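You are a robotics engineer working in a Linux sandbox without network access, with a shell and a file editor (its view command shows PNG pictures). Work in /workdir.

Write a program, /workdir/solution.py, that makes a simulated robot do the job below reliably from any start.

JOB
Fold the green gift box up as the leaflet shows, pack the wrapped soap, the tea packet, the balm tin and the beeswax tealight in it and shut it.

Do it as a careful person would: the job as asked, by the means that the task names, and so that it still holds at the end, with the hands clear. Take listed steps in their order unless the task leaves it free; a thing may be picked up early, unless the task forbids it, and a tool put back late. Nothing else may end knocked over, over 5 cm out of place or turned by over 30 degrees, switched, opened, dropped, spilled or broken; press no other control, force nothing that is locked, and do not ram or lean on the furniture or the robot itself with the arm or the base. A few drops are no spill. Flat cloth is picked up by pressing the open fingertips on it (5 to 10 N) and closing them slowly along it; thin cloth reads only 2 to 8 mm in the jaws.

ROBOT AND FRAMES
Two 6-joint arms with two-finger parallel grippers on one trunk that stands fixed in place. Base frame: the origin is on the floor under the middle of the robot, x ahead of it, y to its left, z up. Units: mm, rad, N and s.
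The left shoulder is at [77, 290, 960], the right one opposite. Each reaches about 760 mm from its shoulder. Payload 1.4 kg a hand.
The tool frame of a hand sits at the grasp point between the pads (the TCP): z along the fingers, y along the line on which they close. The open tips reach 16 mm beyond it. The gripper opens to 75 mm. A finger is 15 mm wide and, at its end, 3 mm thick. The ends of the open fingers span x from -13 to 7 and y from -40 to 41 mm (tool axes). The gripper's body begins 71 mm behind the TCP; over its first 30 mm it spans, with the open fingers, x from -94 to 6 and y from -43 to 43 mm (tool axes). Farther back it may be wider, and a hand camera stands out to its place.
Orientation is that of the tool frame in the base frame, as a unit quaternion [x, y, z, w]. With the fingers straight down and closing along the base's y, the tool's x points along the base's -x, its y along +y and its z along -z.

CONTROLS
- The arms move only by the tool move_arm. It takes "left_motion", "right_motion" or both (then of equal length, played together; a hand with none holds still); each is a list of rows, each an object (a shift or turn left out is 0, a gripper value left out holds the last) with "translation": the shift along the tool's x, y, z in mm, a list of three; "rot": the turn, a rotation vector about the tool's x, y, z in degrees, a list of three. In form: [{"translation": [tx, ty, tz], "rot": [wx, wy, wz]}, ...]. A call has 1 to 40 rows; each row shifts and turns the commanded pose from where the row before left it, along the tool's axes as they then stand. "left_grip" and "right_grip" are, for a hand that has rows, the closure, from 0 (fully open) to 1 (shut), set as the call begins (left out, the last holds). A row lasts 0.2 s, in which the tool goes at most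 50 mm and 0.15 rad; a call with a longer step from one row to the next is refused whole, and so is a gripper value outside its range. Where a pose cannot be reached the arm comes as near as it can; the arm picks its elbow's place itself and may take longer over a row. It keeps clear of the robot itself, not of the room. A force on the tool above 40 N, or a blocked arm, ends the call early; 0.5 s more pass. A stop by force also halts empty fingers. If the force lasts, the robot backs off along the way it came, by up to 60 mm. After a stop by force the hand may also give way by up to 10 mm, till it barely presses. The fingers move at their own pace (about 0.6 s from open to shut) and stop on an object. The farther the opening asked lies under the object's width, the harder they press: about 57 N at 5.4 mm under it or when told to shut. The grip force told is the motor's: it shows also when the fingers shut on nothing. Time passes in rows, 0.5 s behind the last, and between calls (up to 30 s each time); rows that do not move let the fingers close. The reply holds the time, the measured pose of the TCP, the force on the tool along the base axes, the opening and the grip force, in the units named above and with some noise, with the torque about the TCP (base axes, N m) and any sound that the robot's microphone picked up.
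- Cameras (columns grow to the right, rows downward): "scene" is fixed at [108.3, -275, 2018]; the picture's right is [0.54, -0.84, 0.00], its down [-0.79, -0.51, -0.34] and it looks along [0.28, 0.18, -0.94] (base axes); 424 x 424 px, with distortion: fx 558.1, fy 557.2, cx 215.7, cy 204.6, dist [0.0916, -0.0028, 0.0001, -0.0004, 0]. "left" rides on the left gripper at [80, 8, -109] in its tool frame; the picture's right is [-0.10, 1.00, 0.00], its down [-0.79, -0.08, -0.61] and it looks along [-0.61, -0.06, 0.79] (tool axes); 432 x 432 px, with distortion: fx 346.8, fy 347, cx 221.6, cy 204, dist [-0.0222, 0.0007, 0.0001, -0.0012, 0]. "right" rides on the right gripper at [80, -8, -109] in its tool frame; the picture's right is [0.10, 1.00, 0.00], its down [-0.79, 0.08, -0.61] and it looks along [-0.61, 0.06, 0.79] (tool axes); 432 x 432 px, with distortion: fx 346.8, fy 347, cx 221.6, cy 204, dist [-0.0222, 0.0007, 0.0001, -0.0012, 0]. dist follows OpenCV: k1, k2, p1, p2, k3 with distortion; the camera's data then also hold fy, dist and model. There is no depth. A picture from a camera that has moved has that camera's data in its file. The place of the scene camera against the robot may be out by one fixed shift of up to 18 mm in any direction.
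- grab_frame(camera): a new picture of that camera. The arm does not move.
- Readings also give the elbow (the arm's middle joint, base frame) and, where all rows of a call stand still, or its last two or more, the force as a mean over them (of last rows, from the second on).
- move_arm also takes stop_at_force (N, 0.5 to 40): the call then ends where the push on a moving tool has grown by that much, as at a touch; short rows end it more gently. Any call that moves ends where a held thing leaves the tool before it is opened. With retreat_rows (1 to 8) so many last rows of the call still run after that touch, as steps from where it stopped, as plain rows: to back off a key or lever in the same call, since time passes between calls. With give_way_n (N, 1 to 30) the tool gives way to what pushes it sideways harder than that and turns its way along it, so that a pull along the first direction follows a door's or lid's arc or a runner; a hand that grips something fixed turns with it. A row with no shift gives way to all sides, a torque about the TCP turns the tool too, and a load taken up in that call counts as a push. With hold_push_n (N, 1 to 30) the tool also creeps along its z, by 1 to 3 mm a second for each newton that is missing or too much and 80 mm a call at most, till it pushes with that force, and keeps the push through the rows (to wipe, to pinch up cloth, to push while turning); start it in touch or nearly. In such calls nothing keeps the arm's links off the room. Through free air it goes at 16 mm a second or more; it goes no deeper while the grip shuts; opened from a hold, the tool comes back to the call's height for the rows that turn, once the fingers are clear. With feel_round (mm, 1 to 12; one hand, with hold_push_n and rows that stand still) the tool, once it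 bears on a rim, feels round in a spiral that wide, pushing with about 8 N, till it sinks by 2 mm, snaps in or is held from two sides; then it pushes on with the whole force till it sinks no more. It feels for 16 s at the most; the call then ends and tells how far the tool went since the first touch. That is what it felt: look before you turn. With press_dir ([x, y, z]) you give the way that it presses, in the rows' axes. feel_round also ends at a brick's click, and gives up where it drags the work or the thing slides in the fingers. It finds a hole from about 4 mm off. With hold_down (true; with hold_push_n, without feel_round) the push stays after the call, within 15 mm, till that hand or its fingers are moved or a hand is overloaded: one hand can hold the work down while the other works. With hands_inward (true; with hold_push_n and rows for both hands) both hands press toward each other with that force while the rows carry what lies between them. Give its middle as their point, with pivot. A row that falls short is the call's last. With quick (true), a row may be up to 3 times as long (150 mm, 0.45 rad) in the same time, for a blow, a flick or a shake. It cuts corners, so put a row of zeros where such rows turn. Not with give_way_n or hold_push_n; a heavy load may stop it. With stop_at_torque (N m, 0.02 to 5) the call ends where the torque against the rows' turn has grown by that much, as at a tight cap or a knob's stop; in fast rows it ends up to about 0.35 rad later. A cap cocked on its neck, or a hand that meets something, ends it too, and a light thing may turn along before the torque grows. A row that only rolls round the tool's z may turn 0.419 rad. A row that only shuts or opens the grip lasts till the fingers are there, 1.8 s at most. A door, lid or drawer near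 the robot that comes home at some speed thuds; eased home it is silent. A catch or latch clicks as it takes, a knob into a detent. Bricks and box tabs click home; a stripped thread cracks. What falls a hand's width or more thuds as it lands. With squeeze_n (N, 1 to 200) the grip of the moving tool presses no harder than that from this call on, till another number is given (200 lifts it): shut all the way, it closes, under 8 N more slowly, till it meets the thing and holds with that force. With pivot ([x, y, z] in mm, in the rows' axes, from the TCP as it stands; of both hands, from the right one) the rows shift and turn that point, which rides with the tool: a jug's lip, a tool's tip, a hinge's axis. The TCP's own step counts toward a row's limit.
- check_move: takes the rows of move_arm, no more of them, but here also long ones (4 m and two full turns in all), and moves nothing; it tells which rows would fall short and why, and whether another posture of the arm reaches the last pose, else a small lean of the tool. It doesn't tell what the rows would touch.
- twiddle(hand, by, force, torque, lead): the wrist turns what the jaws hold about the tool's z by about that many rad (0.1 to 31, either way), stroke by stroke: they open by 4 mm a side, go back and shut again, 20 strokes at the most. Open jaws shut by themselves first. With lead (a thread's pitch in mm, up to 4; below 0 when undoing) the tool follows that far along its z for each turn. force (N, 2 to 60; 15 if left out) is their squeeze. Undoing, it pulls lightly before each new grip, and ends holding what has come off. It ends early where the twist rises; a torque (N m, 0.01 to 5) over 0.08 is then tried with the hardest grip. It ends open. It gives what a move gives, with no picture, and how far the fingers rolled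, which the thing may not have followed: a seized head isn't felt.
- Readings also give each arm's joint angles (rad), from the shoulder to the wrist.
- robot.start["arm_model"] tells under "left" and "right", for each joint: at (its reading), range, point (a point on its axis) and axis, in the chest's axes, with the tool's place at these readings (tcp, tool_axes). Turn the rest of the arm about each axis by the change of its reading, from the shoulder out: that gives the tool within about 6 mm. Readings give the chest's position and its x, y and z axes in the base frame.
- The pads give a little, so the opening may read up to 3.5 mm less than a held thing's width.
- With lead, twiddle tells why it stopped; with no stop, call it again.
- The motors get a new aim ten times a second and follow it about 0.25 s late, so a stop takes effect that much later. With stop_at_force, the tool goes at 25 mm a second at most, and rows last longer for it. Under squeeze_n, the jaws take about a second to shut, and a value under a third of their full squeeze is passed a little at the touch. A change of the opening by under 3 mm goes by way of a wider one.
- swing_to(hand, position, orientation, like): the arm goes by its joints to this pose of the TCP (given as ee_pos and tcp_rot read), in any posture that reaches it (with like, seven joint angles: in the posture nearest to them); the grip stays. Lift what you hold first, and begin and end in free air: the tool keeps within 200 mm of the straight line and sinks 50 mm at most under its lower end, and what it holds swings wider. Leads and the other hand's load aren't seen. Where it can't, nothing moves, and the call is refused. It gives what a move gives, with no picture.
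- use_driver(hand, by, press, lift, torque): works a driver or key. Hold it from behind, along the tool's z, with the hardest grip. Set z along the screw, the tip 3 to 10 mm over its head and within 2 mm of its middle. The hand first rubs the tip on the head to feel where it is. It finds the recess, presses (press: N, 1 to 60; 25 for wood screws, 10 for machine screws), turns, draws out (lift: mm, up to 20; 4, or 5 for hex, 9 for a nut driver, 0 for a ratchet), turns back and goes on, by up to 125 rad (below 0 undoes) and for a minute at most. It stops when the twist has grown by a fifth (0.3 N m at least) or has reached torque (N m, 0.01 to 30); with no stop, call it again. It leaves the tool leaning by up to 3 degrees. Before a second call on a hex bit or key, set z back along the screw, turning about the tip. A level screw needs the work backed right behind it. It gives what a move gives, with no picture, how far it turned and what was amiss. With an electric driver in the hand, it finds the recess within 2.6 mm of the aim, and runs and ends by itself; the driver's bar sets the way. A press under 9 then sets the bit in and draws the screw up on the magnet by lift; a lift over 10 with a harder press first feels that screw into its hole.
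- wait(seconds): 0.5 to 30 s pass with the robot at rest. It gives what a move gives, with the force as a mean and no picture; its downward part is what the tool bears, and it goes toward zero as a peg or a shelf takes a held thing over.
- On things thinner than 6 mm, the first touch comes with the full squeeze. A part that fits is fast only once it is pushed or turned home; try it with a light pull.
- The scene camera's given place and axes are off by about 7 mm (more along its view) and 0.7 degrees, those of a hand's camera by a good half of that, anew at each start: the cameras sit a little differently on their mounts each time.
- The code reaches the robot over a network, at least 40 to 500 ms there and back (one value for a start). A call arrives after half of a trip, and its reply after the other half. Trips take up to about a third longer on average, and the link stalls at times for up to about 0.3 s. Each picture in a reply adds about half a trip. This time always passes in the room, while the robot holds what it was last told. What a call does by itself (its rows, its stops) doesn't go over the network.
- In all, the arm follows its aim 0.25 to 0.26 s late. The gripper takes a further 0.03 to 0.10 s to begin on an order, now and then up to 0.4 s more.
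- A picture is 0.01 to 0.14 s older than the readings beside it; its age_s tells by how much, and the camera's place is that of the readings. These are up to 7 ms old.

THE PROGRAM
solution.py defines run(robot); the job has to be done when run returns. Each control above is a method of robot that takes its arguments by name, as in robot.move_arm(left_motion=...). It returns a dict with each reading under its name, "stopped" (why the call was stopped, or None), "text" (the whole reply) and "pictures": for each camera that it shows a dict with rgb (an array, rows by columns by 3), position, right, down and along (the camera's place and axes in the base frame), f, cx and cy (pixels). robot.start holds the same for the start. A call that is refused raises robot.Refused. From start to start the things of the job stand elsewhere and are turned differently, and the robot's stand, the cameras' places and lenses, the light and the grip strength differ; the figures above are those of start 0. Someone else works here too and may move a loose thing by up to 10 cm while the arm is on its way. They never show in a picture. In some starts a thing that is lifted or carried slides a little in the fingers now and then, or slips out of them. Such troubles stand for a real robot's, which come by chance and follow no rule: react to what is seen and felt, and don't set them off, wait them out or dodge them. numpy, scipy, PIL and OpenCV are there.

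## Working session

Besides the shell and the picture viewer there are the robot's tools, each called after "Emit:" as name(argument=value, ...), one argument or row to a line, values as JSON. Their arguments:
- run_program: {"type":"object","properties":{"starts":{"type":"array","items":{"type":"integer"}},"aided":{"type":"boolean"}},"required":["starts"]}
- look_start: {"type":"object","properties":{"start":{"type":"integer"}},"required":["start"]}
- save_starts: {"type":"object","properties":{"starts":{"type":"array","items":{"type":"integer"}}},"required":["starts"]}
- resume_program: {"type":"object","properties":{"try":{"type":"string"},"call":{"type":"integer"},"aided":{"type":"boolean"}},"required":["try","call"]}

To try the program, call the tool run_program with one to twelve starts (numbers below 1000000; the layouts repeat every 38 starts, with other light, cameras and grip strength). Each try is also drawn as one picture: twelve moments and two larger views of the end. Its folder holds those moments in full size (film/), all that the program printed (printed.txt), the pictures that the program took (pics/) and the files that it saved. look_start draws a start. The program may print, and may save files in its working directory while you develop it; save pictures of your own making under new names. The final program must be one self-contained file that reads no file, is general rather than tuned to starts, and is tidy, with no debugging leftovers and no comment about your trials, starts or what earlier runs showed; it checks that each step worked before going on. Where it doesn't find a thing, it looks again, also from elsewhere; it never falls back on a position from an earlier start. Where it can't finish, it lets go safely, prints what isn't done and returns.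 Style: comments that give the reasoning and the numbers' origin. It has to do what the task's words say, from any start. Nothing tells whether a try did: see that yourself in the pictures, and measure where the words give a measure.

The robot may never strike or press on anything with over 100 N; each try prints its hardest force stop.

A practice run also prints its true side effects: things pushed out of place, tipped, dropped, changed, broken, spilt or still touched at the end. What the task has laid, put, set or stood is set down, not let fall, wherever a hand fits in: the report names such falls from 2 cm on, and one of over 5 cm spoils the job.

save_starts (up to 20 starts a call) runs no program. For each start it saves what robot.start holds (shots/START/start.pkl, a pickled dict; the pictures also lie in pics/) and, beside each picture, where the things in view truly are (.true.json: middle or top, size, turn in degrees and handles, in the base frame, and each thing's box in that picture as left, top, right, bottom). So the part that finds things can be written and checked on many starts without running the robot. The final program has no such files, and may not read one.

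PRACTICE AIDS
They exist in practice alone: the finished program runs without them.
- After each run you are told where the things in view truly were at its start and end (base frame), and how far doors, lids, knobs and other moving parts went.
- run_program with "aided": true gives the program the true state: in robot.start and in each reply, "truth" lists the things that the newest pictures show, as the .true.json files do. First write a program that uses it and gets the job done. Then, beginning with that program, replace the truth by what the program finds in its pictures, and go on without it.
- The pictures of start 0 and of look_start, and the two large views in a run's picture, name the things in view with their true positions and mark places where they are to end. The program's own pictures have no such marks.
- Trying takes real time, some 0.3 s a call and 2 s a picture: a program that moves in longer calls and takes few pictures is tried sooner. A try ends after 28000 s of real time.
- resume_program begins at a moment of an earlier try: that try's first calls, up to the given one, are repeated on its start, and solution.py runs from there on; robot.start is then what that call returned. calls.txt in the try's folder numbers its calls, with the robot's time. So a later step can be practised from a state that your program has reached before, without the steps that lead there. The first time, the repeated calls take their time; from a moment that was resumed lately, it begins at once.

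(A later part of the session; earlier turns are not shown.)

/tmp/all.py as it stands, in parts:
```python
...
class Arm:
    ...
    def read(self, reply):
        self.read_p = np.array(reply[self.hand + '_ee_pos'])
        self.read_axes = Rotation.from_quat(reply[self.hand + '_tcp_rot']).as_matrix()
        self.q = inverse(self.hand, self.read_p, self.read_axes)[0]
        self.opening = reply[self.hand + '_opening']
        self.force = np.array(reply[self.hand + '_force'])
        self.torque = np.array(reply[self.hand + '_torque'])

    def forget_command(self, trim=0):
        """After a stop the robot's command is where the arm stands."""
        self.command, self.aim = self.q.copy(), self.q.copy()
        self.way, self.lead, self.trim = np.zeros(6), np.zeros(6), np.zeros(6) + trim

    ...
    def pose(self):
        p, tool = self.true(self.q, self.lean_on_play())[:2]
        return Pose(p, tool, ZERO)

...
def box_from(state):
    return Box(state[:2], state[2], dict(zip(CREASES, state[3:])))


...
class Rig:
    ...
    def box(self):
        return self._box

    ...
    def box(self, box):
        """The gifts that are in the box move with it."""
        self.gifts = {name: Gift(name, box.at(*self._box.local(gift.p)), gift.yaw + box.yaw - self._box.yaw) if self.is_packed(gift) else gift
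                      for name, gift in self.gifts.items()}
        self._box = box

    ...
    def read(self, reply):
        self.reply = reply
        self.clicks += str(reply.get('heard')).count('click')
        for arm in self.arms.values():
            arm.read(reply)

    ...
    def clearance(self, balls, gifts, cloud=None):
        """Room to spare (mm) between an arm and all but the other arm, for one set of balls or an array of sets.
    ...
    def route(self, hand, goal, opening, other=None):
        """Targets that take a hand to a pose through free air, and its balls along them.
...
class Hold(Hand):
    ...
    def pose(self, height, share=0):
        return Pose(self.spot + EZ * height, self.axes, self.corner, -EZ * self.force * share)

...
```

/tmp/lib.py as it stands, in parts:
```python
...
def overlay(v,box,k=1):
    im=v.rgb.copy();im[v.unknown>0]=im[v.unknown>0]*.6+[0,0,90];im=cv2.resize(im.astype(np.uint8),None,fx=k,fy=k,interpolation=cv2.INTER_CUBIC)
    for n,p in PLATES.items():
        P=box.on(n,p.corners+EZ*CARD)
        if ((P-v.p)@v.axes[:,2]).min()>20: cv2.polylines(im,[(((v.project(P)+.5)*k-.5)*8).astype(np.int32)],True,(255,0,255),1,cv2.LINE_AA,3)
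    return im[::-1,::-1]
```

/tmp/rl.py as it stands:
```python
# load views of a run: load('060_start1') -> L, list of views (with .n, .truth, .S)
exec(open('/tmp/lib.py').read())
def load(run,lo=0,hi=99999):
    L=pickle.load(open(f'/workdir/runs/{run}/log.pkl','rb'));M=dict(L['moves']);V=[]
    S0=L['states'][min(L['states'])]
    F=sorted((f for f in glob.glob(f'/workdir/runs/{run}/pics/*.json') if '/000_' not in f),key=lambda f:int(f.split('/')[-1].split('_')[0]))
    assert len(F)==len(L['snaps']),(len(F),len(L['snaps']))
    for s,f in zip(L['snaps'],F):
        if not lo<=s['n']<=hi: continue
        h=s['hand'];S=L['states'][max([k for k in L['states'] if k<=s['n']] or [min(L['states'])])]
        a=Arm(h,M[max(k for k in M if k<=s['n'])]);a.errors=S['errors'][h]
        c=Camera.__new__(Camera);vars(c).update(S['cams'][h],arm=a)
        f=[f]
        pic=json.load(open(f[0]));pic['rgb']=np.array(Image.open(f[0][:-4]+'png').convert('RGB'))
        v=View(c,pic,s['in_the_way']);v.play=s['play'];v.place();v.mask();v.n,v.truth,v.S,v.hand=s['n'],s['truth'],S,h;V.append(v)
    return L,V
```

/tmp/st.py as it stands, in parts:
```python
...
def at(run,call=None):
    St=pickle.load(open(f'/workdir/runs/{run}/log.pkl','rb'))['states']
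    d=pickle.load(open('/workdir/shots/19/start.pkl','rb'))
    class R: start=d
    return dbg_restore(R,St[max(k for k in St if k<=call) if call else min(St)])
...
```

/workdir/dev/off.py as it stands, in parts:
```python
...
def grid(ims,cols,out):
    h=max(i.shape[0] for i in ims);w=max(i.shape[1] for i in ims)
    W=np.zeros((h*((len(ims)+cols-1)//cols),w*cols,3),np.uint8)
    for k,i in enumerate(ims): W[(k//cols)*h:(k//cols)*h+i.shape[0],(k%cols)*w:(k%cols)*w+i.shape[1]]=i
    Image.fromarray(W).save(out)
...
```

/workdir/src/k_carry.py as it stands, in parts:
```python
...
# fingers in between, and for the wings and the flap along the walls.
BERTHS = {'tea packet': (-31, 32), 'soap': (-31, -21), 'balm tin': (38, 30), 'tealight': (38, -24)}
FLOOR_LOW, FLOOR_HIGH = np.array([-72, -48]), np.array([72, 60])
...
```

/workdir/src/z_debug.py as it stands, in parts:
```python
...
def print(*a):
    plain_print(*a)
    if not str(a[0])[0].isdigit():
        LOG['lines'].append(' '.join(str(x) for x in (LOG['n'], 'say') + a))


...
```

View /workdir/runs/066_start138/film.png

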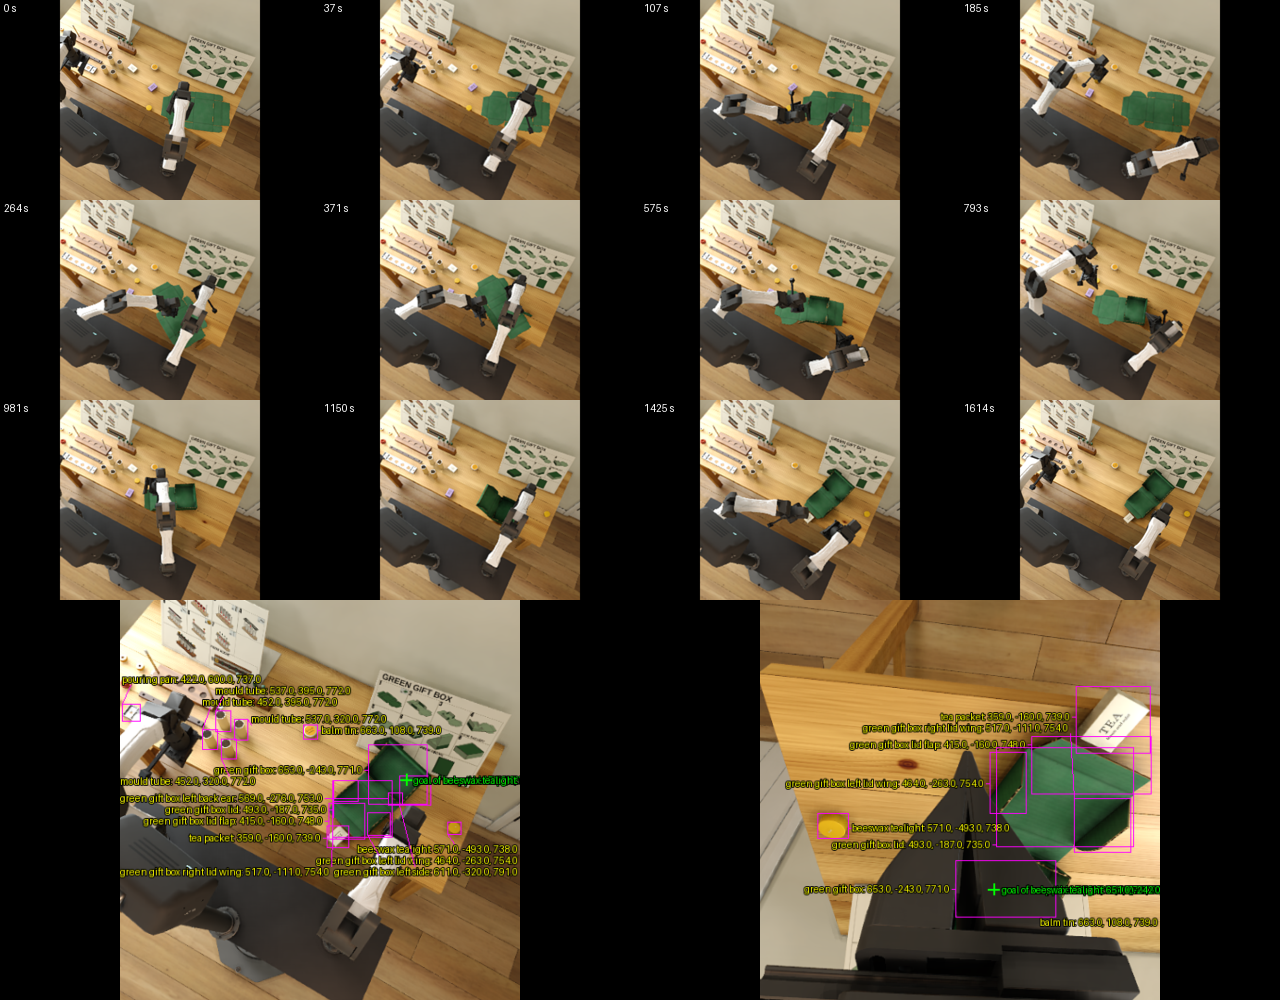

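```bash
cd /workdir; python3 - <<'E'
exec(open('/tmp/rl.py').read())
L,V=load('066_start138',575,680)
ims=[]
for v in V:
    T=v.truth
    print(v.n,v.hand,'box',T['box']['centre'],T['box']['yaw'],T['box'].get('tilt'),'back',T['back']['now'],'lid',T['lid']['now'],'tin',T['balm tin']['centre'])
    im=overlay(v,box_from(v.S['box'])).copy();cv2.putText(im,str(v.n),(5,425),0,1,(255,0,0),2);ims.append(cv2.resize(im,None,fx=.75,fy=.75,interpolation=cv2.INTER_AREA))
grid(ims,5)
E
sed -n 244,250p runs/066_start138/lines.txt | cut -c1-200
```

```text
581 left box [396.0, -195.0, 731.0] -15.0 0 back 40.2 lid 7.1 tin [651.0, 104.0, 739.0]
582 right box [396.0, -195.0, 731.0] -15.0 0 back 40.2 lid 7.1 tin [651.0, 104.0, 739.0]
584 left box [473.0, -12.0, 771.0] -25.0 35 back 40.2 lid 6.0 tin [651.0, 104.0, 739.0]
603 left box [631.0, -66.0, 771.0] 27.0 35 back 35.4 lid 4.5 tin [663.0, 108.0, 739.0]
606 right box [631.0, -66.0, 772.0] 27.0 35 back 35.4 lid 4.5 tin [663.0, 108.0, 739.0]
626 right box [639.0, -225.0, 771.0] 74.0 34 back 35.9 lid 3.5 tin [663.0, 108.0, 739.0]
629 left box [639.0, -225.0, 771.0] 74.0 34 back 35.9 lid 3.5 tin [663.0, 108.0, 739.0]
649 left box [639.0, -225.0, 771.0] 74.0 34 back 35.9 lid 3.5 tin [663.0, 108.0, 739.0]
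652 right box [639.0, -225.0, 771.0] 74.0 34 back 35.9 lid 3.5 tin [663.0, 108.0, 739.0]
671 right box [653.0, -243.0, 771.0] 71.0 35 back 34.6 lid 3.4 tin [663.0, 108.0, 739.0]
674 left box [653.0, -243.0, 771.0] 71.0 35 back 34.6 lid 3.4 tin [663.0, 108.0, 739.0]
675 right box [653.0, -243.0, 771.0] 71.0 35 back 34.6 lid 3.4 tin [663.0, 108.0, 739.0]
677 left box [653.0, -243.0, 771.0] 71.0 35 back 34.6 lid 3.4 tin [663.0, 108.0, 739.0]
678 right box [653.0, -243.0, 771.0] 71.0 35 back 34.6 lid 3.4 tin [663.0, 108.0, 739.0]
680 left box [653.0, -243.0, 771.0] 71.0 35 back 34.6 lid 3.4 tin [663.0, 108.0, 739.0]
569 best place [ 403. -200.] -15 9 value -9 for packing of 79
569 shift ((15.0), 'right', (0, 1, 0), None) to [ 403. -200.  730.] -14.999999999999991
571   confirm 0.88 [-1.4  1.5  0. ] 0.0 93
582 box 0.78 [ 405. -201.] -16  | off [ 9. -6.] -1 top=93 inner=86
582   state 580 cpu 78
582 pack tea packet -37
582 carry tea packet -28 left 0 [584.5 235. ] -> [508. 160.] 120
```

View /tmp/m.png

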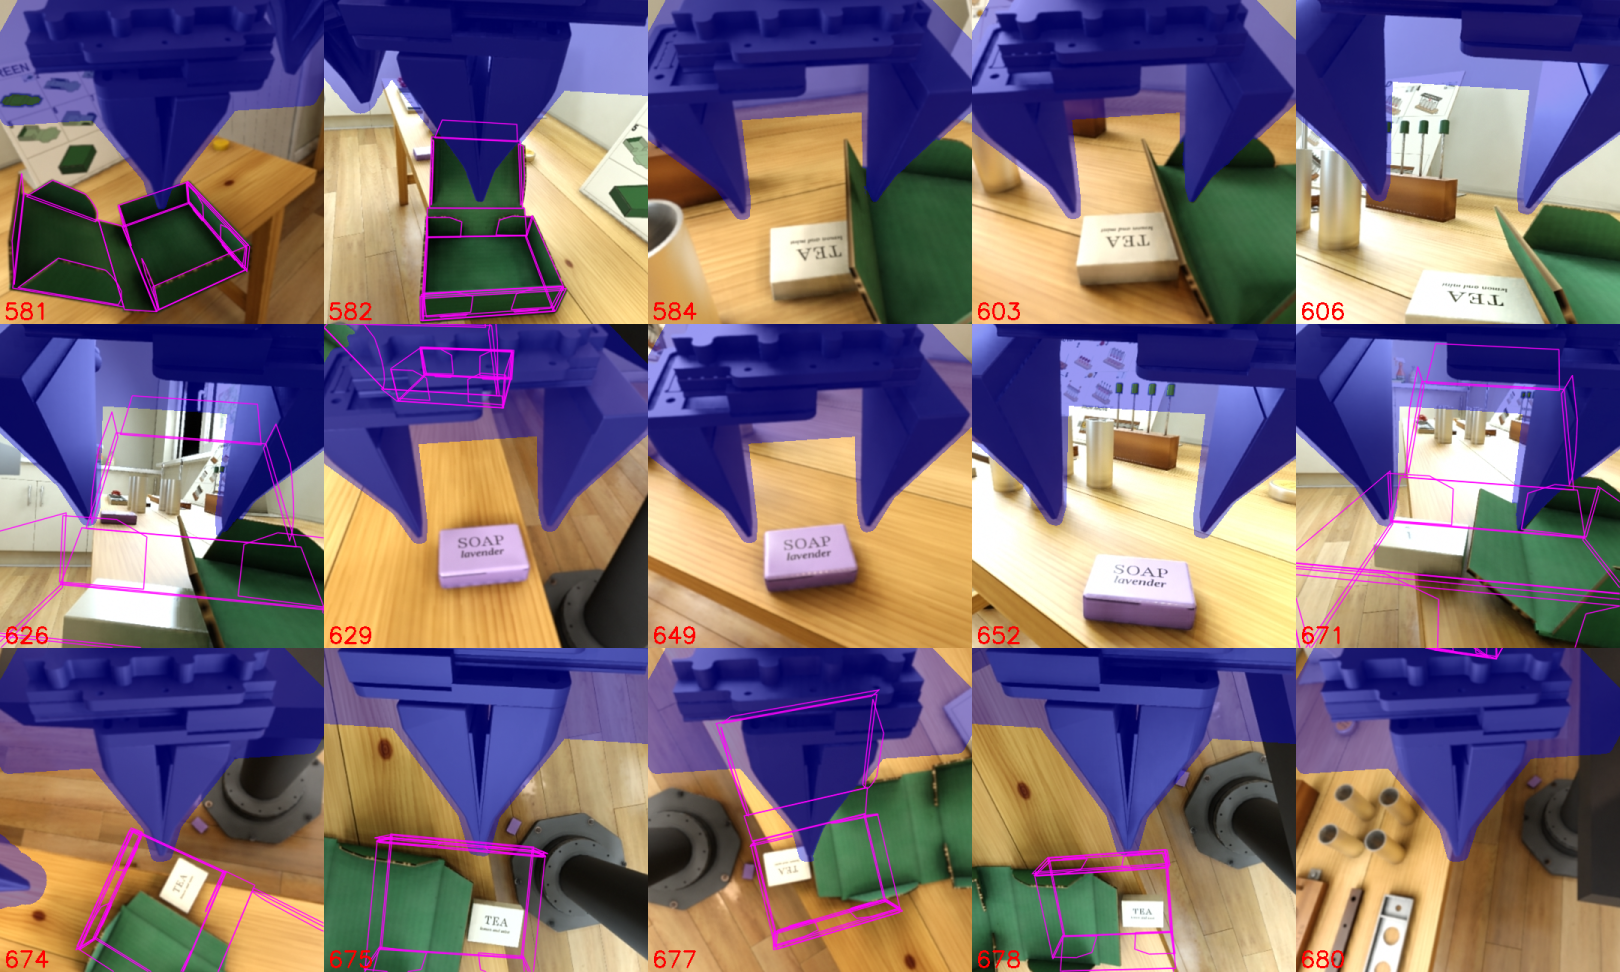

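```bash
cd /workdir; cat /tmp/dry.py; sed -n 140,300p src/b_arm.py
```

```text
# dry run with a perfect robot and perfect sight.  usage: dry.py run[:call] | start N (get_bearings only)
import os;os.environ['OMP_NUM_THREADS']='1'
import sys,glob,pickle,time,json
os.chdir('/tmp')
exec(compile(open('/workdir/solution.py').read(),'solution.py','exec'))
arg=sys.argv[1]
d=pickle.load(open('/workdir/shots/19/start.pkl','rb'));d.update(truth=[],stopped=None,text='');RIG=[];PICS=d['pictures'];HELD={}
class Fake:
    start=d
    class Refused(Exception): pass
    def move_arm(s,**k):
        rig=RIG[0]
        for h in HANDS:
            if h+'_grip' in k:
                fr=sys._getframe(1);w=0
                while fr:
                    n=fr.f_code.co_qualname
                    if k.get('squeeze_n',200)<50 or k[h+'_grip']==1 and 'squeeze_n' in k: w=max(w,fr.f_locals['width']-1 if n=='carry_gift' else {'FoldEar.perform':2,'Tow.perform':8,'Lever.perform':30}.get(n,0))
                    fr=fr.f_back
                d[h+'_opening']=max(75*(1-k[h+'_grip']),w)
            if h+'_motion' in k:
                p,R=forward(h,rig.arms[h].aim)[:2];d[h+'_ee_pos']=p.tolist();d[h+'_tcp_rot']=Rotation.from_matrix(R).as_quat().tolist()
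                assert 0<len(k[h+'_motion'])<=40
                for r in k[h+'_motion']: assert np.linalg.norm(r['translation'])<=50 and np.linalg.norm(r['rot'])*DEG<=0.15
        LOG['rows']=LOG.get('rows',0)+max(len(k.get(h+'_motion',[])) for h in HANDS)
        return d
    def grab_frame(s,camera):
        a=RIG[0].arms[camera];c=RIG[0].cameras[camera];ax=a.read_axes@c.given[1];LOG['pics']=LOG.get('pics',0)+1
        return dict(text='',pictures={camera:dict(PICS[camera],position=a.read_p+a.read_axes@c.given[0],right=ax[:,0],down=ax[:,1],along=ax[:,2])})
    def swing_to(s,**k): return d
i0=Rig.__init__;r0=dbg_restore
def init(s,r): i0(s,r);RIG.append(s)
Rig.__init__=init
def dbg_restore(robot,S): RIG.append(r0(robot,S));return RIG[0]
def dbg_dump(): open(os.environ.get('OUT','/tmp/lines.txt'),'w').write('\n'.join(LOG['lines']))
if arg!='start':
    import base64,zlib
    run_,_,call=arg.partition(':');St=pickle.load(open(f'/workdir/runs/{run_}/log.pkl','rb'))['states'];S=St[int(call) if call else min(St)]
    RESUME=base64.b64encode(zlib.compress(pickle.dumps(S)));MAX_STEPS=int(sys.argv[2]) if len(sys.argv)>2 else 99
    def measure_box(views,guess,unsure): return guess,np.zeros(20),0.9
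    def confirm_box(rig,hand): rig.snap(hand)
    def dbg_box(*a): pass
    def note_gift(rig,name,views,middle=None,reach=0): return rig.gifts[name]
    def confirm_gift(rig,hand,gift): trace_gift(rig.snap(hand),gift,rig.box);return gift
    def settle_together(*a): pass
    e0=Overfold.raise_edge
    Overfold.raise_edge=lambda *a:e0(*a) or True
    s0=RollIn.squeeze
    RollIn.squeeze=lambda *a:s0(*a) or True
    MOST_TRIES=3;rest_angle=lambda a:0.62*(a-13)
else:
    def search_box(*a): return Box([396,-121],9),80000
    f0=fit_boxes
    def fit_boxes(g,reaches,*a,**k): f0(g,reaches[:1],*a,**k);[setattr(x,'errors',np.zeros(18)) for x in RIG[0].arms.values()];return [(g[0][0],None,.9)]
    def seek_gift(*a): pass
run(Fake());print('rows',LOG.get('rows'),'pics',LOG.get('pics'))
        return Pose(self.place + shift, self.axes, self.point)

    def within(self, frame):
        """This pose in the room, when it is given in the frame of a box or a gift."""
        (_, force), *more = [(point, frame.axes @ force) for point, force in self.pushes]
        return Pose(frame.p + frame.axes @ self.place, frame.axes @ self.axes, self.point, force, *more)

    def line_to(self, goal, step):
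        """Poses from here to the goal, no more than step mm and 0.1 rad apart."""
        rotation = turn_between(self.axes, goal.axes)
        count = int(max(np.linalg.norm(goal.p - self.p) / step, np.linalg.norm(rotation) / 0.1) + 1)
        return [Pose(self.p + (goal.p - self.p) * f, self.axes @ turn(rotation * f), ZERO) for f in blend(0, 1, count)]


class Arm:
    """One arm: its readings, its calibration and the command it was last given."""

    def __init__(self, hand, start):
        self.hand, self.origin = hand, shoulder(hand)
        # Found by the calibration: the joints' zeros, then shift and turn of
        # the shoulder, then shift and turn of the camera on its mount.
        self.errors = np.zeros(18)
        self.load = np.zeros((0, 3))  # corners of what the hand carries, tool frame
        self.pinching = False  # whether the jaws are meant to be holding something
        self.read(start)
        self.forget_command()

    def read(self, reply):
        self.read_p = np.array(reply[self.hand + '_ee_pos'])
        self.read_axes = Rotation.from_quat(reply[self.hand + '_tcp_rot']).as_matrix()
        self.q = inverse(self.hand, self.read_p, self.read_axes)[0]
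        self.opening = reply[self.hand + '_opening']
        self.force = np.array(reply[self.hand + '_force'])
        self.torque = np.array(reply[self.hand + '_torque'])

    def forget_command(self, trim=0):
        """After a stop the robot's command is where the arm stands."""
        self.command, self.aim = self.q.copy(), self.q.copy()
        self.way, self.lead, self.trim = np.zeros(6), np.zeros(6), np.zeros(6) + trim

    def lean_on_play(self):
        """Which side of its play each joint lies on: its motor has last pulled toward the command."""
        return np.clip((self.q - self.command) / (0.6 * LAG), -1, 1)

    def true(self, q, play=0):
        """As forward(), for where the arm truly is at the readings q."""
        p, tool, points, axes = forward(self.hand, q + self.errors[:6] + SAG * weight_torques(self.hand, q) + PLAY * play)
        tilt = turn(self.errors[9:12])
        return self.to_room(p), tilt @ tool, self.to_room(points), axes @ tilt.T

    def to_room(self, points):
        return self.origin + (points - self.origin) @ turn(self.errors[9:12]).T + self.errors[6:9]

    def pose(self):
        p, tool = self.true(self.q, self.lean_on_play())[:2]
        return Pose(p, tool, ZERO)

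    def aimed_pose(self):
        p, tool = self.true(self.aim)[:2]
        return Pose(p, tool, ZERO)

    def where(self, point):
        """Where a point of the tool truly is."""
        pose = self.pose()
        return pose.p + pose.axes @ point

    def solve(self, p, tool):
        """Readings at which the tool is at these true poses (sag aside), and the room to the joints' stops."""
        tilt = turn(self.errors[9:12])
        links, reach, points, axes = inverse(self.hand, self.origin + (p - self.origin - self.errors[6:9]) @ tilt,
                                             tilt.T @ tool)
        q = links - self.errors[:6]
        room = np.minimum(np.minimum(q, links) - Q_MIN, Q_MAX - np.maximum(q, links)).min(-1)
        return q, np.minimum(room, reach), self.to_room(points), axes

    def balls(self, p, tool, points, opening):
        """The hand, the wrist with its motor, the forearm and the upper arm as balls; takes arrays of poses too."""
        hand = hand_balls(self.hand, round(opening))
        t = np.linspace(0, 1, 7)[:, None]
        post, root, elbow, cuff, wrist = (points[..., None, k, :] for k in range(5))
        motor = unit(np.cross(wrist - cuff, np.cross(EZ, root - post)))
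        centres = np.concatenate([hand[:, :3] @ np.swapaxes(tool, -1, -2) + p[..., None, :],
                                  wrist + motor * [[42], [80]], wrist + (cuff - wrist) * t[::3],
                                  cuff + (elbow - cuff) * t, root + (elbow - root) * t[2:]], -2)
        radii = np.broadcast_to(np.r_[hand[:, 3], ARM_RADII], centres.shape[:-1])
        return np.concatenate([centres, radii[..., None]], -1)

    def balls_at(self, q, opening):
        return self.balls(*self.true(q)[:3], opening)

    def balls_now(self):
        return self.balls_at(self.q, self.opening)

    def target(self, pose):
        """Joint readings for a pose, and the lead beyond them that makes its push."""
        axes = pose.axes
        for _ in range(20):
            q, room, points, joint_axes = self.solve(pose.place - axes @ pose.point, axes)
            if room >= 0.04:
                break
            # At the edge of the range, keep the point and lean the hand outward.
            axes = turn(unit(cross(pose.place - self.origin, EZ)) * DEG) @ axes
        else:
            raise Trouble('the %s arm cannot reach %s' % (self.hand, pose.place.round()))
        p = pose.place - axes @ pose.point
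        lead = sum(np.cross(joint_axes, p + axes @ point - points) @ force for point, force in pose.pushes)
        lead = lead / 1000 / STIFFNESS
        lead /= max(1, strain(np.cross(joint_axes, p - points), joint_axes, lead))
        return np.r_[q - SAG * weight_torques(self.hand, q), lead]

    def correct(self, target):
        """Trim the command so that joints which have stuck short of the target get there."""
        error = target[:6] - self.q - PLAY * self.lean_on_play()
        stuck = np.abs(error) > 0.003
        lead = self.command - self.q - target[6:]
        self.aim, self.way = target[:6], np.where(stuck, np.sign(error), self.way)
        wanted = self.q + target[6:] + lead - np.clip(lead, -LAG, LAG) + 0.8 * error + LAG * self.way
        self.trim = np.where(stuck, wanted, self.command) - self.aim - target[6:] - (LAG + PLAY) * self.way

    def joint_line(self, start, goal):
        """Targets along a straight line of the joints, as fast as rows may go, easing in at the end."""
        poses = [forward(self.hand, q)[:2] for q in np.linspace(start, goal, 9)]
        pace = max(max(np.linalg.norm(a[0] - b[0]) / 40, np.linalg.norm(turn_between(a[1], b[1])) / 0.125)
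                   for a, b in zip(poses, poses[1:]))
        count = int(8 * pace) + 1
        return [np.r_[start + (goal - start) * k / (count + 0.4), np.zeros(6)]
                for k in [*range(1, count + 1), count + 0.3, count + 0.4]]

    def rows(self, targets):
        """Rows for move_arm. Each joint is led by its friction's lag, the way it is going."""
        rows = []
        p0, tool0 = forward(self.hand, self.command)[:2]
        for target in targets:
            self.way = np.clip(self.way + (target[:6] - self.aim) / 0.002, -1, 1)
            self.aim, self.lead = target[:6], target[6:]
            command = np.clip(self.aim + (LAG + PLAY) * self.way + self.trim + target[6:], Q_MIN + 0.03, Q_MAX - 0.03)
            while True:
                p, tool = forward(self.hand, command)[:2]
                rotation = turn_between(tool0, tool)
                excess = max(np.linalg.norm(p - p0) / 49, np.linalg.norm(rotation) / 0.147)
                if excess <= 1:
                    break
                command = self.command + (command - self.command) * 0.98 / excess
            rows.append({'translation': (tool0.T @ (p - p0)).tolist(), 'rot': (rotation / DEG).tolist()})
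            self.command, p0, tool0 = command, p, tool
        return rows
```

```bash
cd /workdir; cat > /tmp/rt.py <<'E'
exec(open('/tmp/st.py').read())
run='066_start138';rig=at(run,580);L=pickle.load(open(f'/workdir/runs/{run}/log.pkl','rb'));M=dict(L['moves'])
rig.read(M[580])
for a in rig.arms.values(): a.forget_command()
a=rig.arms['left'];q0=a.q.copy();a.read(M[583]);goal=a.pose();a.read(M[580])
print(a.pose().p,goal.p,goal.axes[:,2])
path,balls=rig.route('left',goal,75)
cloud=cKDTree(rig.box.cloud())
print('all',rig.clearance(balls,rig.gifts.values(),cloud).round())
d=cloud.query(balls[...,:3])[0]-balls[...,3]
print('box',d.min(1).round(),d.argmin(1))
E
python3 /tmp/rt.py
```

```text
[263.7 -98.2 974. ] [578.  243.2 798.2] [ 0.4 -0.1 -0.9]
all [112. 126.  66.  36.  15.  20.  19.  -6.  16.  45.  74.  87.  63.  42.   6.  -5.  -9.]
box [124.  96.  68.  38.  17.  22.  21.  -4.  18.  47.  76. 107. 139. 171. 205. 216. 219.] [13 13 13 13 13 13 31 32 30 32 33 35 43 43 43 43 43]
```

```bash
cd /workdir; ls src; wc -l src/*.py; cat src/f_rig.py
```

```text
a_head.py
b_arm.py
c_box.py
d_see.py
e_room.py
f_rig.py
g_look.py
h_plan.py
i_fold.py
j_shift.py
k_carry.py
l_job.py
z_a.py
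z_debug.py
    92 src/a_head.py
   286 src/b_arm.py
   174 src/c_box.py
   344 src/d_see.py
   309 src/e_room.py
   289 src/f_rig.py
   228 src/g_look.py
   181 src/h_plan.py
   588 src/i_fold.py
   211 src/j_shift.py
   203 src/k_carry.py
   168 src/l_job.py
     2 src/z_a.py
   167 src/z_debug.py
  3242 total

# ---------------------------------------------------------------- moving

JAWS = 75.0  # the gripper's widest opening
ROOM_FRAME = Box(ZERO, 0)


def pointing_down(lean, toward=0, roll=0):
    """Tool axes with the fingers down, and then swung out by lean toward a heading."""
    return spin(toward) @ turn(EY * (180 - lean) * DEG) @ spin(roll)


HOME = {hand: Pose([290, 330 * SIDE[hand], 960], pointing_down(5), ZERO) for hand in HANDS}
ASIDE = {hand: Pose([240, 520 * SIDE[hand], 1000], pointing_down(5), ZERO) for hand in HANDS}  # lets the other arm reach across


def from_stand(points):
    """Distance to the robot's stand, which fills x < 165, |y| < 420, z < 860, and to the shoulders' posts on it."""
    x, y, z = points[..., 0], np.abs(points[..., 1]), points[..., 2]
    return np.minimum(np.linalg.norm(np.maximum([x - 165, y - 420, z - 860], 0), axis=0),
                      np.linalg.norm([x - 65, y - 300, np.maximum(z - 1000, 0)], axis=0) - 50)


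def gift_gaps(balls, gift):
    return (gift.distance(balls[..., :3]) - balls[..., 3] - 3).min(-1)


class Rig:
    """The robot, and what is known of the things before it."""

    def __init__(self, robot):
        self.robot, self.reply = robot, robot.start
        self.arms = {hand: Arm(hand, robot.start) for hand in HANDS}
        self.cameras = {hand: Camera(self.arms[hand], robot.start['pictures'][hand]) for hand in HANDS}
        self.room, self.gifts, self._box = Room(), {}, None
        self.tried = Counter()  # how often each step, and each way of doing one, has been tried
        self.expected = {}  # the angles that the step at hand should leave
        self.clicks = 0  # how many have been heard

    @property
    def box(self):
        return self._box

    @box.setter
    def box(self, box):
        """The gifts that are in the box move with it."""
        self.gifts = {name: Gift(name, box.at(*self._box.local(gift.p)), gift.yaw + box.yaw - self._box.yaw) if self.is_packed(gift) else gift
                      for name, gift in self.gifts.items()}
        self._box = box

    def is_packed(self, gift):
        return gift.p[2] > TABLE + CARD / 2 and (np.abs(self.box.local(gift.p)[:2]) < (66, 50)).all()

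    def loose_gifts(self):
        return [gift for gift in self.gifts.values() if not self.is_packed(gift)]

    def read(self, reply):
        self.reply = reply
        self.clicks += str(reply.get('heard')).count('click')
        for arm in self.arms.values():
            arm.read(reply)

    def run(self, targets, openings=None, **options):
        """Play joint targets on one arm or both; the shorter list waits at its end."""
        count, hitches = max(map(len, targets.values())), 0
        paths = {hand: path + path[-1:] * (count - len(path)) for hand, path in targets.items()}
        grips = {hand + '_grip': 1 - width / JAWS for hand, width in (openings or {}).items()}
        for hand in openings or {}:
            self.arms[hand].pinching = False
        while any(paths.values()):
            idle = {hand: np.r_[arm.aim, arm.lead] for hand, arm in self.arms.items() if hand not in paths and arm.lead.any()}
            rows = {hand + '_motion': self.arms[hand].rows(path[:40]) for hand, path in paths.items()}
            try:
                self.read(self.robot.move_arm(**rows, **grips, **options))
            except self.robot.Refused as refusal:
                self.recover_commands(paths)
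                raise Trouble(refusal) from None
            stop = self.reply['stopped']
            grips = grips if stop else {}
            hitch = re.search(r'row (\d+)', stop) if stop else re.search(r'out of reach.*?row (\d+)', self.reply['text'])
            done = min(int(hitch[1]), 40, max(map(len, paths.values()))) - 1 if hitch else 0 if stop else 40
            paths = {hand: path[done:] for hand, path in paths.items()}
            hitches += bool(stop or hitch)
            if stop:
                for arm in self.arms.values():
                    arm.forget_command(arm.trim * ('blocked' not in stop))
                if hitches > 2 or not self.is_harmless(stop, paths):
                    raise Stopped(stop.split(';')[0])
                # A stop takes the push off both hands; build it up again, and go on.
                paths.update({hand: [target] * len(next(iter(paths.values()))) for hand, target in idle.items()})
                paths = {hand: [path[0] * np.repeat([1, share], 6) for share in (0, 0.3, 0.6, 0.85)] + path
                         for hand, path in paths.items()}
            elif hitch:
                self.recover_commands(paths)
                if hitches > 2:
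                    raise CutShort('the robot cut a move short')

    def is_harmless(self, stop, paths):
        """Whether a stop came of a tap on the table, of stiff card at the goal, or of card passing between open jaws."""
        if 'held thing' in stop:
            return not any(arm.pinching for arm in self.arms.values())
        return all(np.linalg.norm(forward(hand, path[0][:6])[0] - self.arms[hand].read_p) < 14 for hand, path in paths.items())

    def recover_commands(self, hands):
        """Rows that were cut short leave the command unknown; a swing to where the hand is sets it anew."""
        for hand in hands:
            self.arms[hand].forget_command(self.arms[hand].trim)
            try:
                self.read(self.robot.swing_to(hand=hand, position=self.reply[hand + '_ee_pos'],
                                              orientation=self.reply[hand + '_tcp_rot'],
                                              like=self.reply[hand + '_joint angles']))
            except self.robot.Refused:
                pass

    def snap(self, hand):
        picture = self.robot.grab_frame(camera=hand)['pictures'][hand]
        view = View(self.cameras[hand], picture, self.arms[OTHER[hand]].balls_now())
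        view.mask(self.gifts.values())
        return view

    def clearance(self, balls, gifts, cloud=None):
        """Room to spare (mm) between an arm and all but the other arm, for one set of balls or an array of sets.

        The stand and the mapped things are given 12 mm. Table and box count only when the box's cloud is given.
        """
        balls = np.delete(balls, np.s_[UPPER:UPPER + 5], -2)
        centres, radii = balls[..., :3], balls[..., 3]
        gaps = np.minimum(from_stand(centres), self.room.distance(centres)) - 12
        gaps[..., MOTOR] = np.minimum(gaps[..., MOTOR], centres[..., MOTOR, 2] - TABLE - 55)  # above the box's walls
        if cloud is not None:
            gaps = np.min([gaps, centres[..., 2] - TABLE - 3, cloud.query(centres, distance_upper_bound=90)[0] - 2], 0)
        return np.min([(gaps - radii).min(-1)] + [gift_gaps(balls, gift) for gift in gifts], 0)

    def route(self, hand, goal, opening, other=None):
        """Targets that take a hand to a pose through free air, and its balls along them.

        If the other arm's balls are given, the way leads round those too.
        """
        arm = self.arms[hand]
        cloud = self.box and cKDTree(self.box.cloud())
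        start, end, home = arm.aim, arm.target(goal)[:6], arm.target(HOME[hand])[:6]

        def raised(q, lift, drawn_in=0):
            p, tool = arm.true(q)[:2]
            for back in drawn_in + np.array([0, 30, 60, 100, -50]):
                above, slack = arm.solve(p + EZ * lift + unit((arm.origin - p) * [1, 1, 0]) * back, tool)[:2]
                if slack > 0.08:
                    return above
            return q

        def balls_at(q):
            p, tool, points, _ = arm.true(q)
            return np.vstack([arm.balls(p, tool, points, opening), np.c_[p + arm.load @ tool.T, [2] * len(arm.load)]])

        detours = [(30,), (70,), (140,), (220,), (50, 100), (110, 180)]
        best = (-np.inf,)
        for stops in ([], *([raised(start, *detour), raised(end, *detour)] for detour in detours),
                      [raised(start, 90), home, raised(end, 90)], [home]):
            corners = [start, *stops, end]
            path = [target for a, b in zip(corners, corners[1:]) for target in arm.joint_line(a, b)]
            joints = [start] + [target[:6] for target in path]
            balls = np.array([balls_at(start)] + [balls_at(q) for a, b in zip(joints, joints[1:]) for q in blend(a, b, 2)])
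            gaps = self.clearance(balls, self.gifts.values(), cloud)
            if other is not None:
                gaps = np.minimum(gaps, [ball_gap(own, other) - 12 for own in balls])
            wanted = min(gaps[0], gaps[-1], 18) - 2
            if gaps.min() > best[0] + 2:
                best = gaps.min(), path, balls[::2]
            if gaps.min() >= wanted:
                break
        if best[0] < min(gaps[0], gaps[-1] * (other is None), 0) - 6:
            raise Trouble('no free way for the %s hand' % hand)
        return best[1:]

    def travel(self, goals, openings=None, detour=True):
        """Take one hand or both to poses: at once if they keep clear of each other, else in turn."""
        openings = openings or {}
        widths = {hand: max(arm.opening, openings.get(hand, 0)) for hand, arm in self.arms.items()}
        now = {hand: arm.balls_now() for hand, arm in self.arms.items()}
        paths, balls = {}, {hand: [now[hand]] for hand in HANDS}

        def go(first):
            for hand in goals:
                self.arms[hand].trim[:] = 0
            self.run({hand: [np.r_[self.arms[hand].aim, np.zeros(6)]] * waits(hand, first) + path
                      for hand, path in paths.items()}, openings)

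        def waits(hand, first):
            return len(paths[first]) if first and hand != first else 0

        for hand, goal in goals.items():
            paths[hand], balls[hand] = self.route(hand, goal, widths[hand])
        wanted = max(12, min(30, *(ball_gap(balls['left'][k], balls['right'][k]) - 3 for k in (0, -1))))
        for first in (None, *goals):
            moments = range(sum(map(len, paths.values())) + 1)
            if all(ball_gap(*(balls[hand][np.clip(k - waits(hand, first), 0, len(balls[hand]) - 1)] for hand in HANDS))
                   >= wanted for k in moments):
                return go(first)
        for first in goals:
            try:
                paths[first], there = self.route(first, goals[first], widths[first], now[OTHER[first]])
                for second in goals.keys() - {first}:
                    paths[second] = self.route(second, goals[second], widths[second], there[-1])[0]
            except Trouble:
                continue
            return go(first)
        dbg('  travel by way of home', detour)  #DBG
        if not detour:
            raise Trouble("the hands are in each other's way")
        self.travel(HOME, detour=False)
        self.travel(goals, openings, detour=False)

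    def let_go(self):
        """Ease the fingers open, and draw low hands back the way they point. One that holds the card down goes last."""
        low = [arm for arm in self.arms.values() if arm.where(TIP)[2] < TABLE + 130]
        for arm in sorted(low, key=lambda arm: -arm.opening - arm.where(TIP)[2]):
            hand, pose = Hand(self, arm.hand), arm.pose()
            hand.untrim()
            with suppress(Trouble):  # a stop has taken the strain off as well
                hand.play([pose] * 3)
                # Springy card follows the jaws as they open.
                for _ in range(4 * (arm.opening > 1)):
                    hand.play([pose] * 3, min(arm.opening + 14, JAWS), squeeze_n=200)
                    if self.reply[arm.hand + '_grip_force'] < 0.6 or arm.opening > JAWS - 2:
                        break
            for way in (unit(EZ - pose.axes[:, 2]), EZ):
                with suppress(Trouble):
                    hand.play([arm.pose().moved(way * 70 * f) for f in blend(0, 1, 6)])
                    break


class Hand:
    """An arm that is given poses, and tells places, in the frame of the thing it works on."""

    def __init__(self, rig, name, frame=ROOM_FRAME):
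        self.rig, self.name, self.arm, self.frame = rig, name, rig.arms[name], frame

    def target(self, pose):
        return self.arm.target(pose.within(self.frame))

    def where(self, point):
        return (self.arm.where(point) - self.frame.p) @ self.frame.axes

    def play(self, poses, opening=None, **options):
        play_together({self: poses}, None if opening is None else {self.name: opening}, **options)

    def glide(self, goal, step=12):
        """Go to a pose in a straight line."""
        poses = self.arm.aimed_pose().line_to(goal.within(self.frame), step)
        self.rig.run({self.name: [self.arm.target(pose) for pose in poses]})

    def settle(self, goal, tolerance=1.5, tries=3):
        settle_together({self: goal}, tolerance, tries)

    def pinch(self, pose, force):
        """Shut the jaws on something with a force (N), and tell how thick it is."""
        self.play([pose] * 7, 0, squeeze_n=force)
        self.arm.pinching = True
        return self.arm.opening

    def sag(self, pose):
        """How far (mm) under a pose the hand sinks if nothing meets its push."""
        target = self.target(pose)
        return forward(self.name, target[:6])[0][2] - forward(self.name, target[:6] + target[6:])[0][2]

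    def untrim(self):
        self.arm.trim[:] = 0


def play_together(poses, openings=None, **options):
    targets = {hand.name: [hand.target(pose) for pose in path] for hand, path in poses.items()}
    next(iter(poses)).rig.run(targets, openings, **options)


def settle_together(goals, tolerance, tries):
    """Friction leaves the joints short of their aim; nudge them until the fingertips are within tolerance (mm)."""
    for _ in range(tries):
        moves = {}
        for hand, goal in goals.items():
            twisted = np.linalg.norm(turn_between(hand.arm.pose().axes, hand.frame.axes @ goal.axes)) > 0.005 * (tolerance + 1.5)
            miss = hand.where(TIP) - goal.p - goal.axes @ TIP
            # Friction alone shows as up to about 8 N; beyond that the hand rests on something.
            resting = miss[2] > 0 and hand.arm.force[2] + sum(force[2] for _, force in goal.pushes) > 9
            if not resting and (twisted or np.linalg.norm(miss) > tolerance):
                hand.arm.correct(hand.target(goal))
                moves[hand] = [goal] * 2
        if not moves:
            return
        play_together(moves)
```

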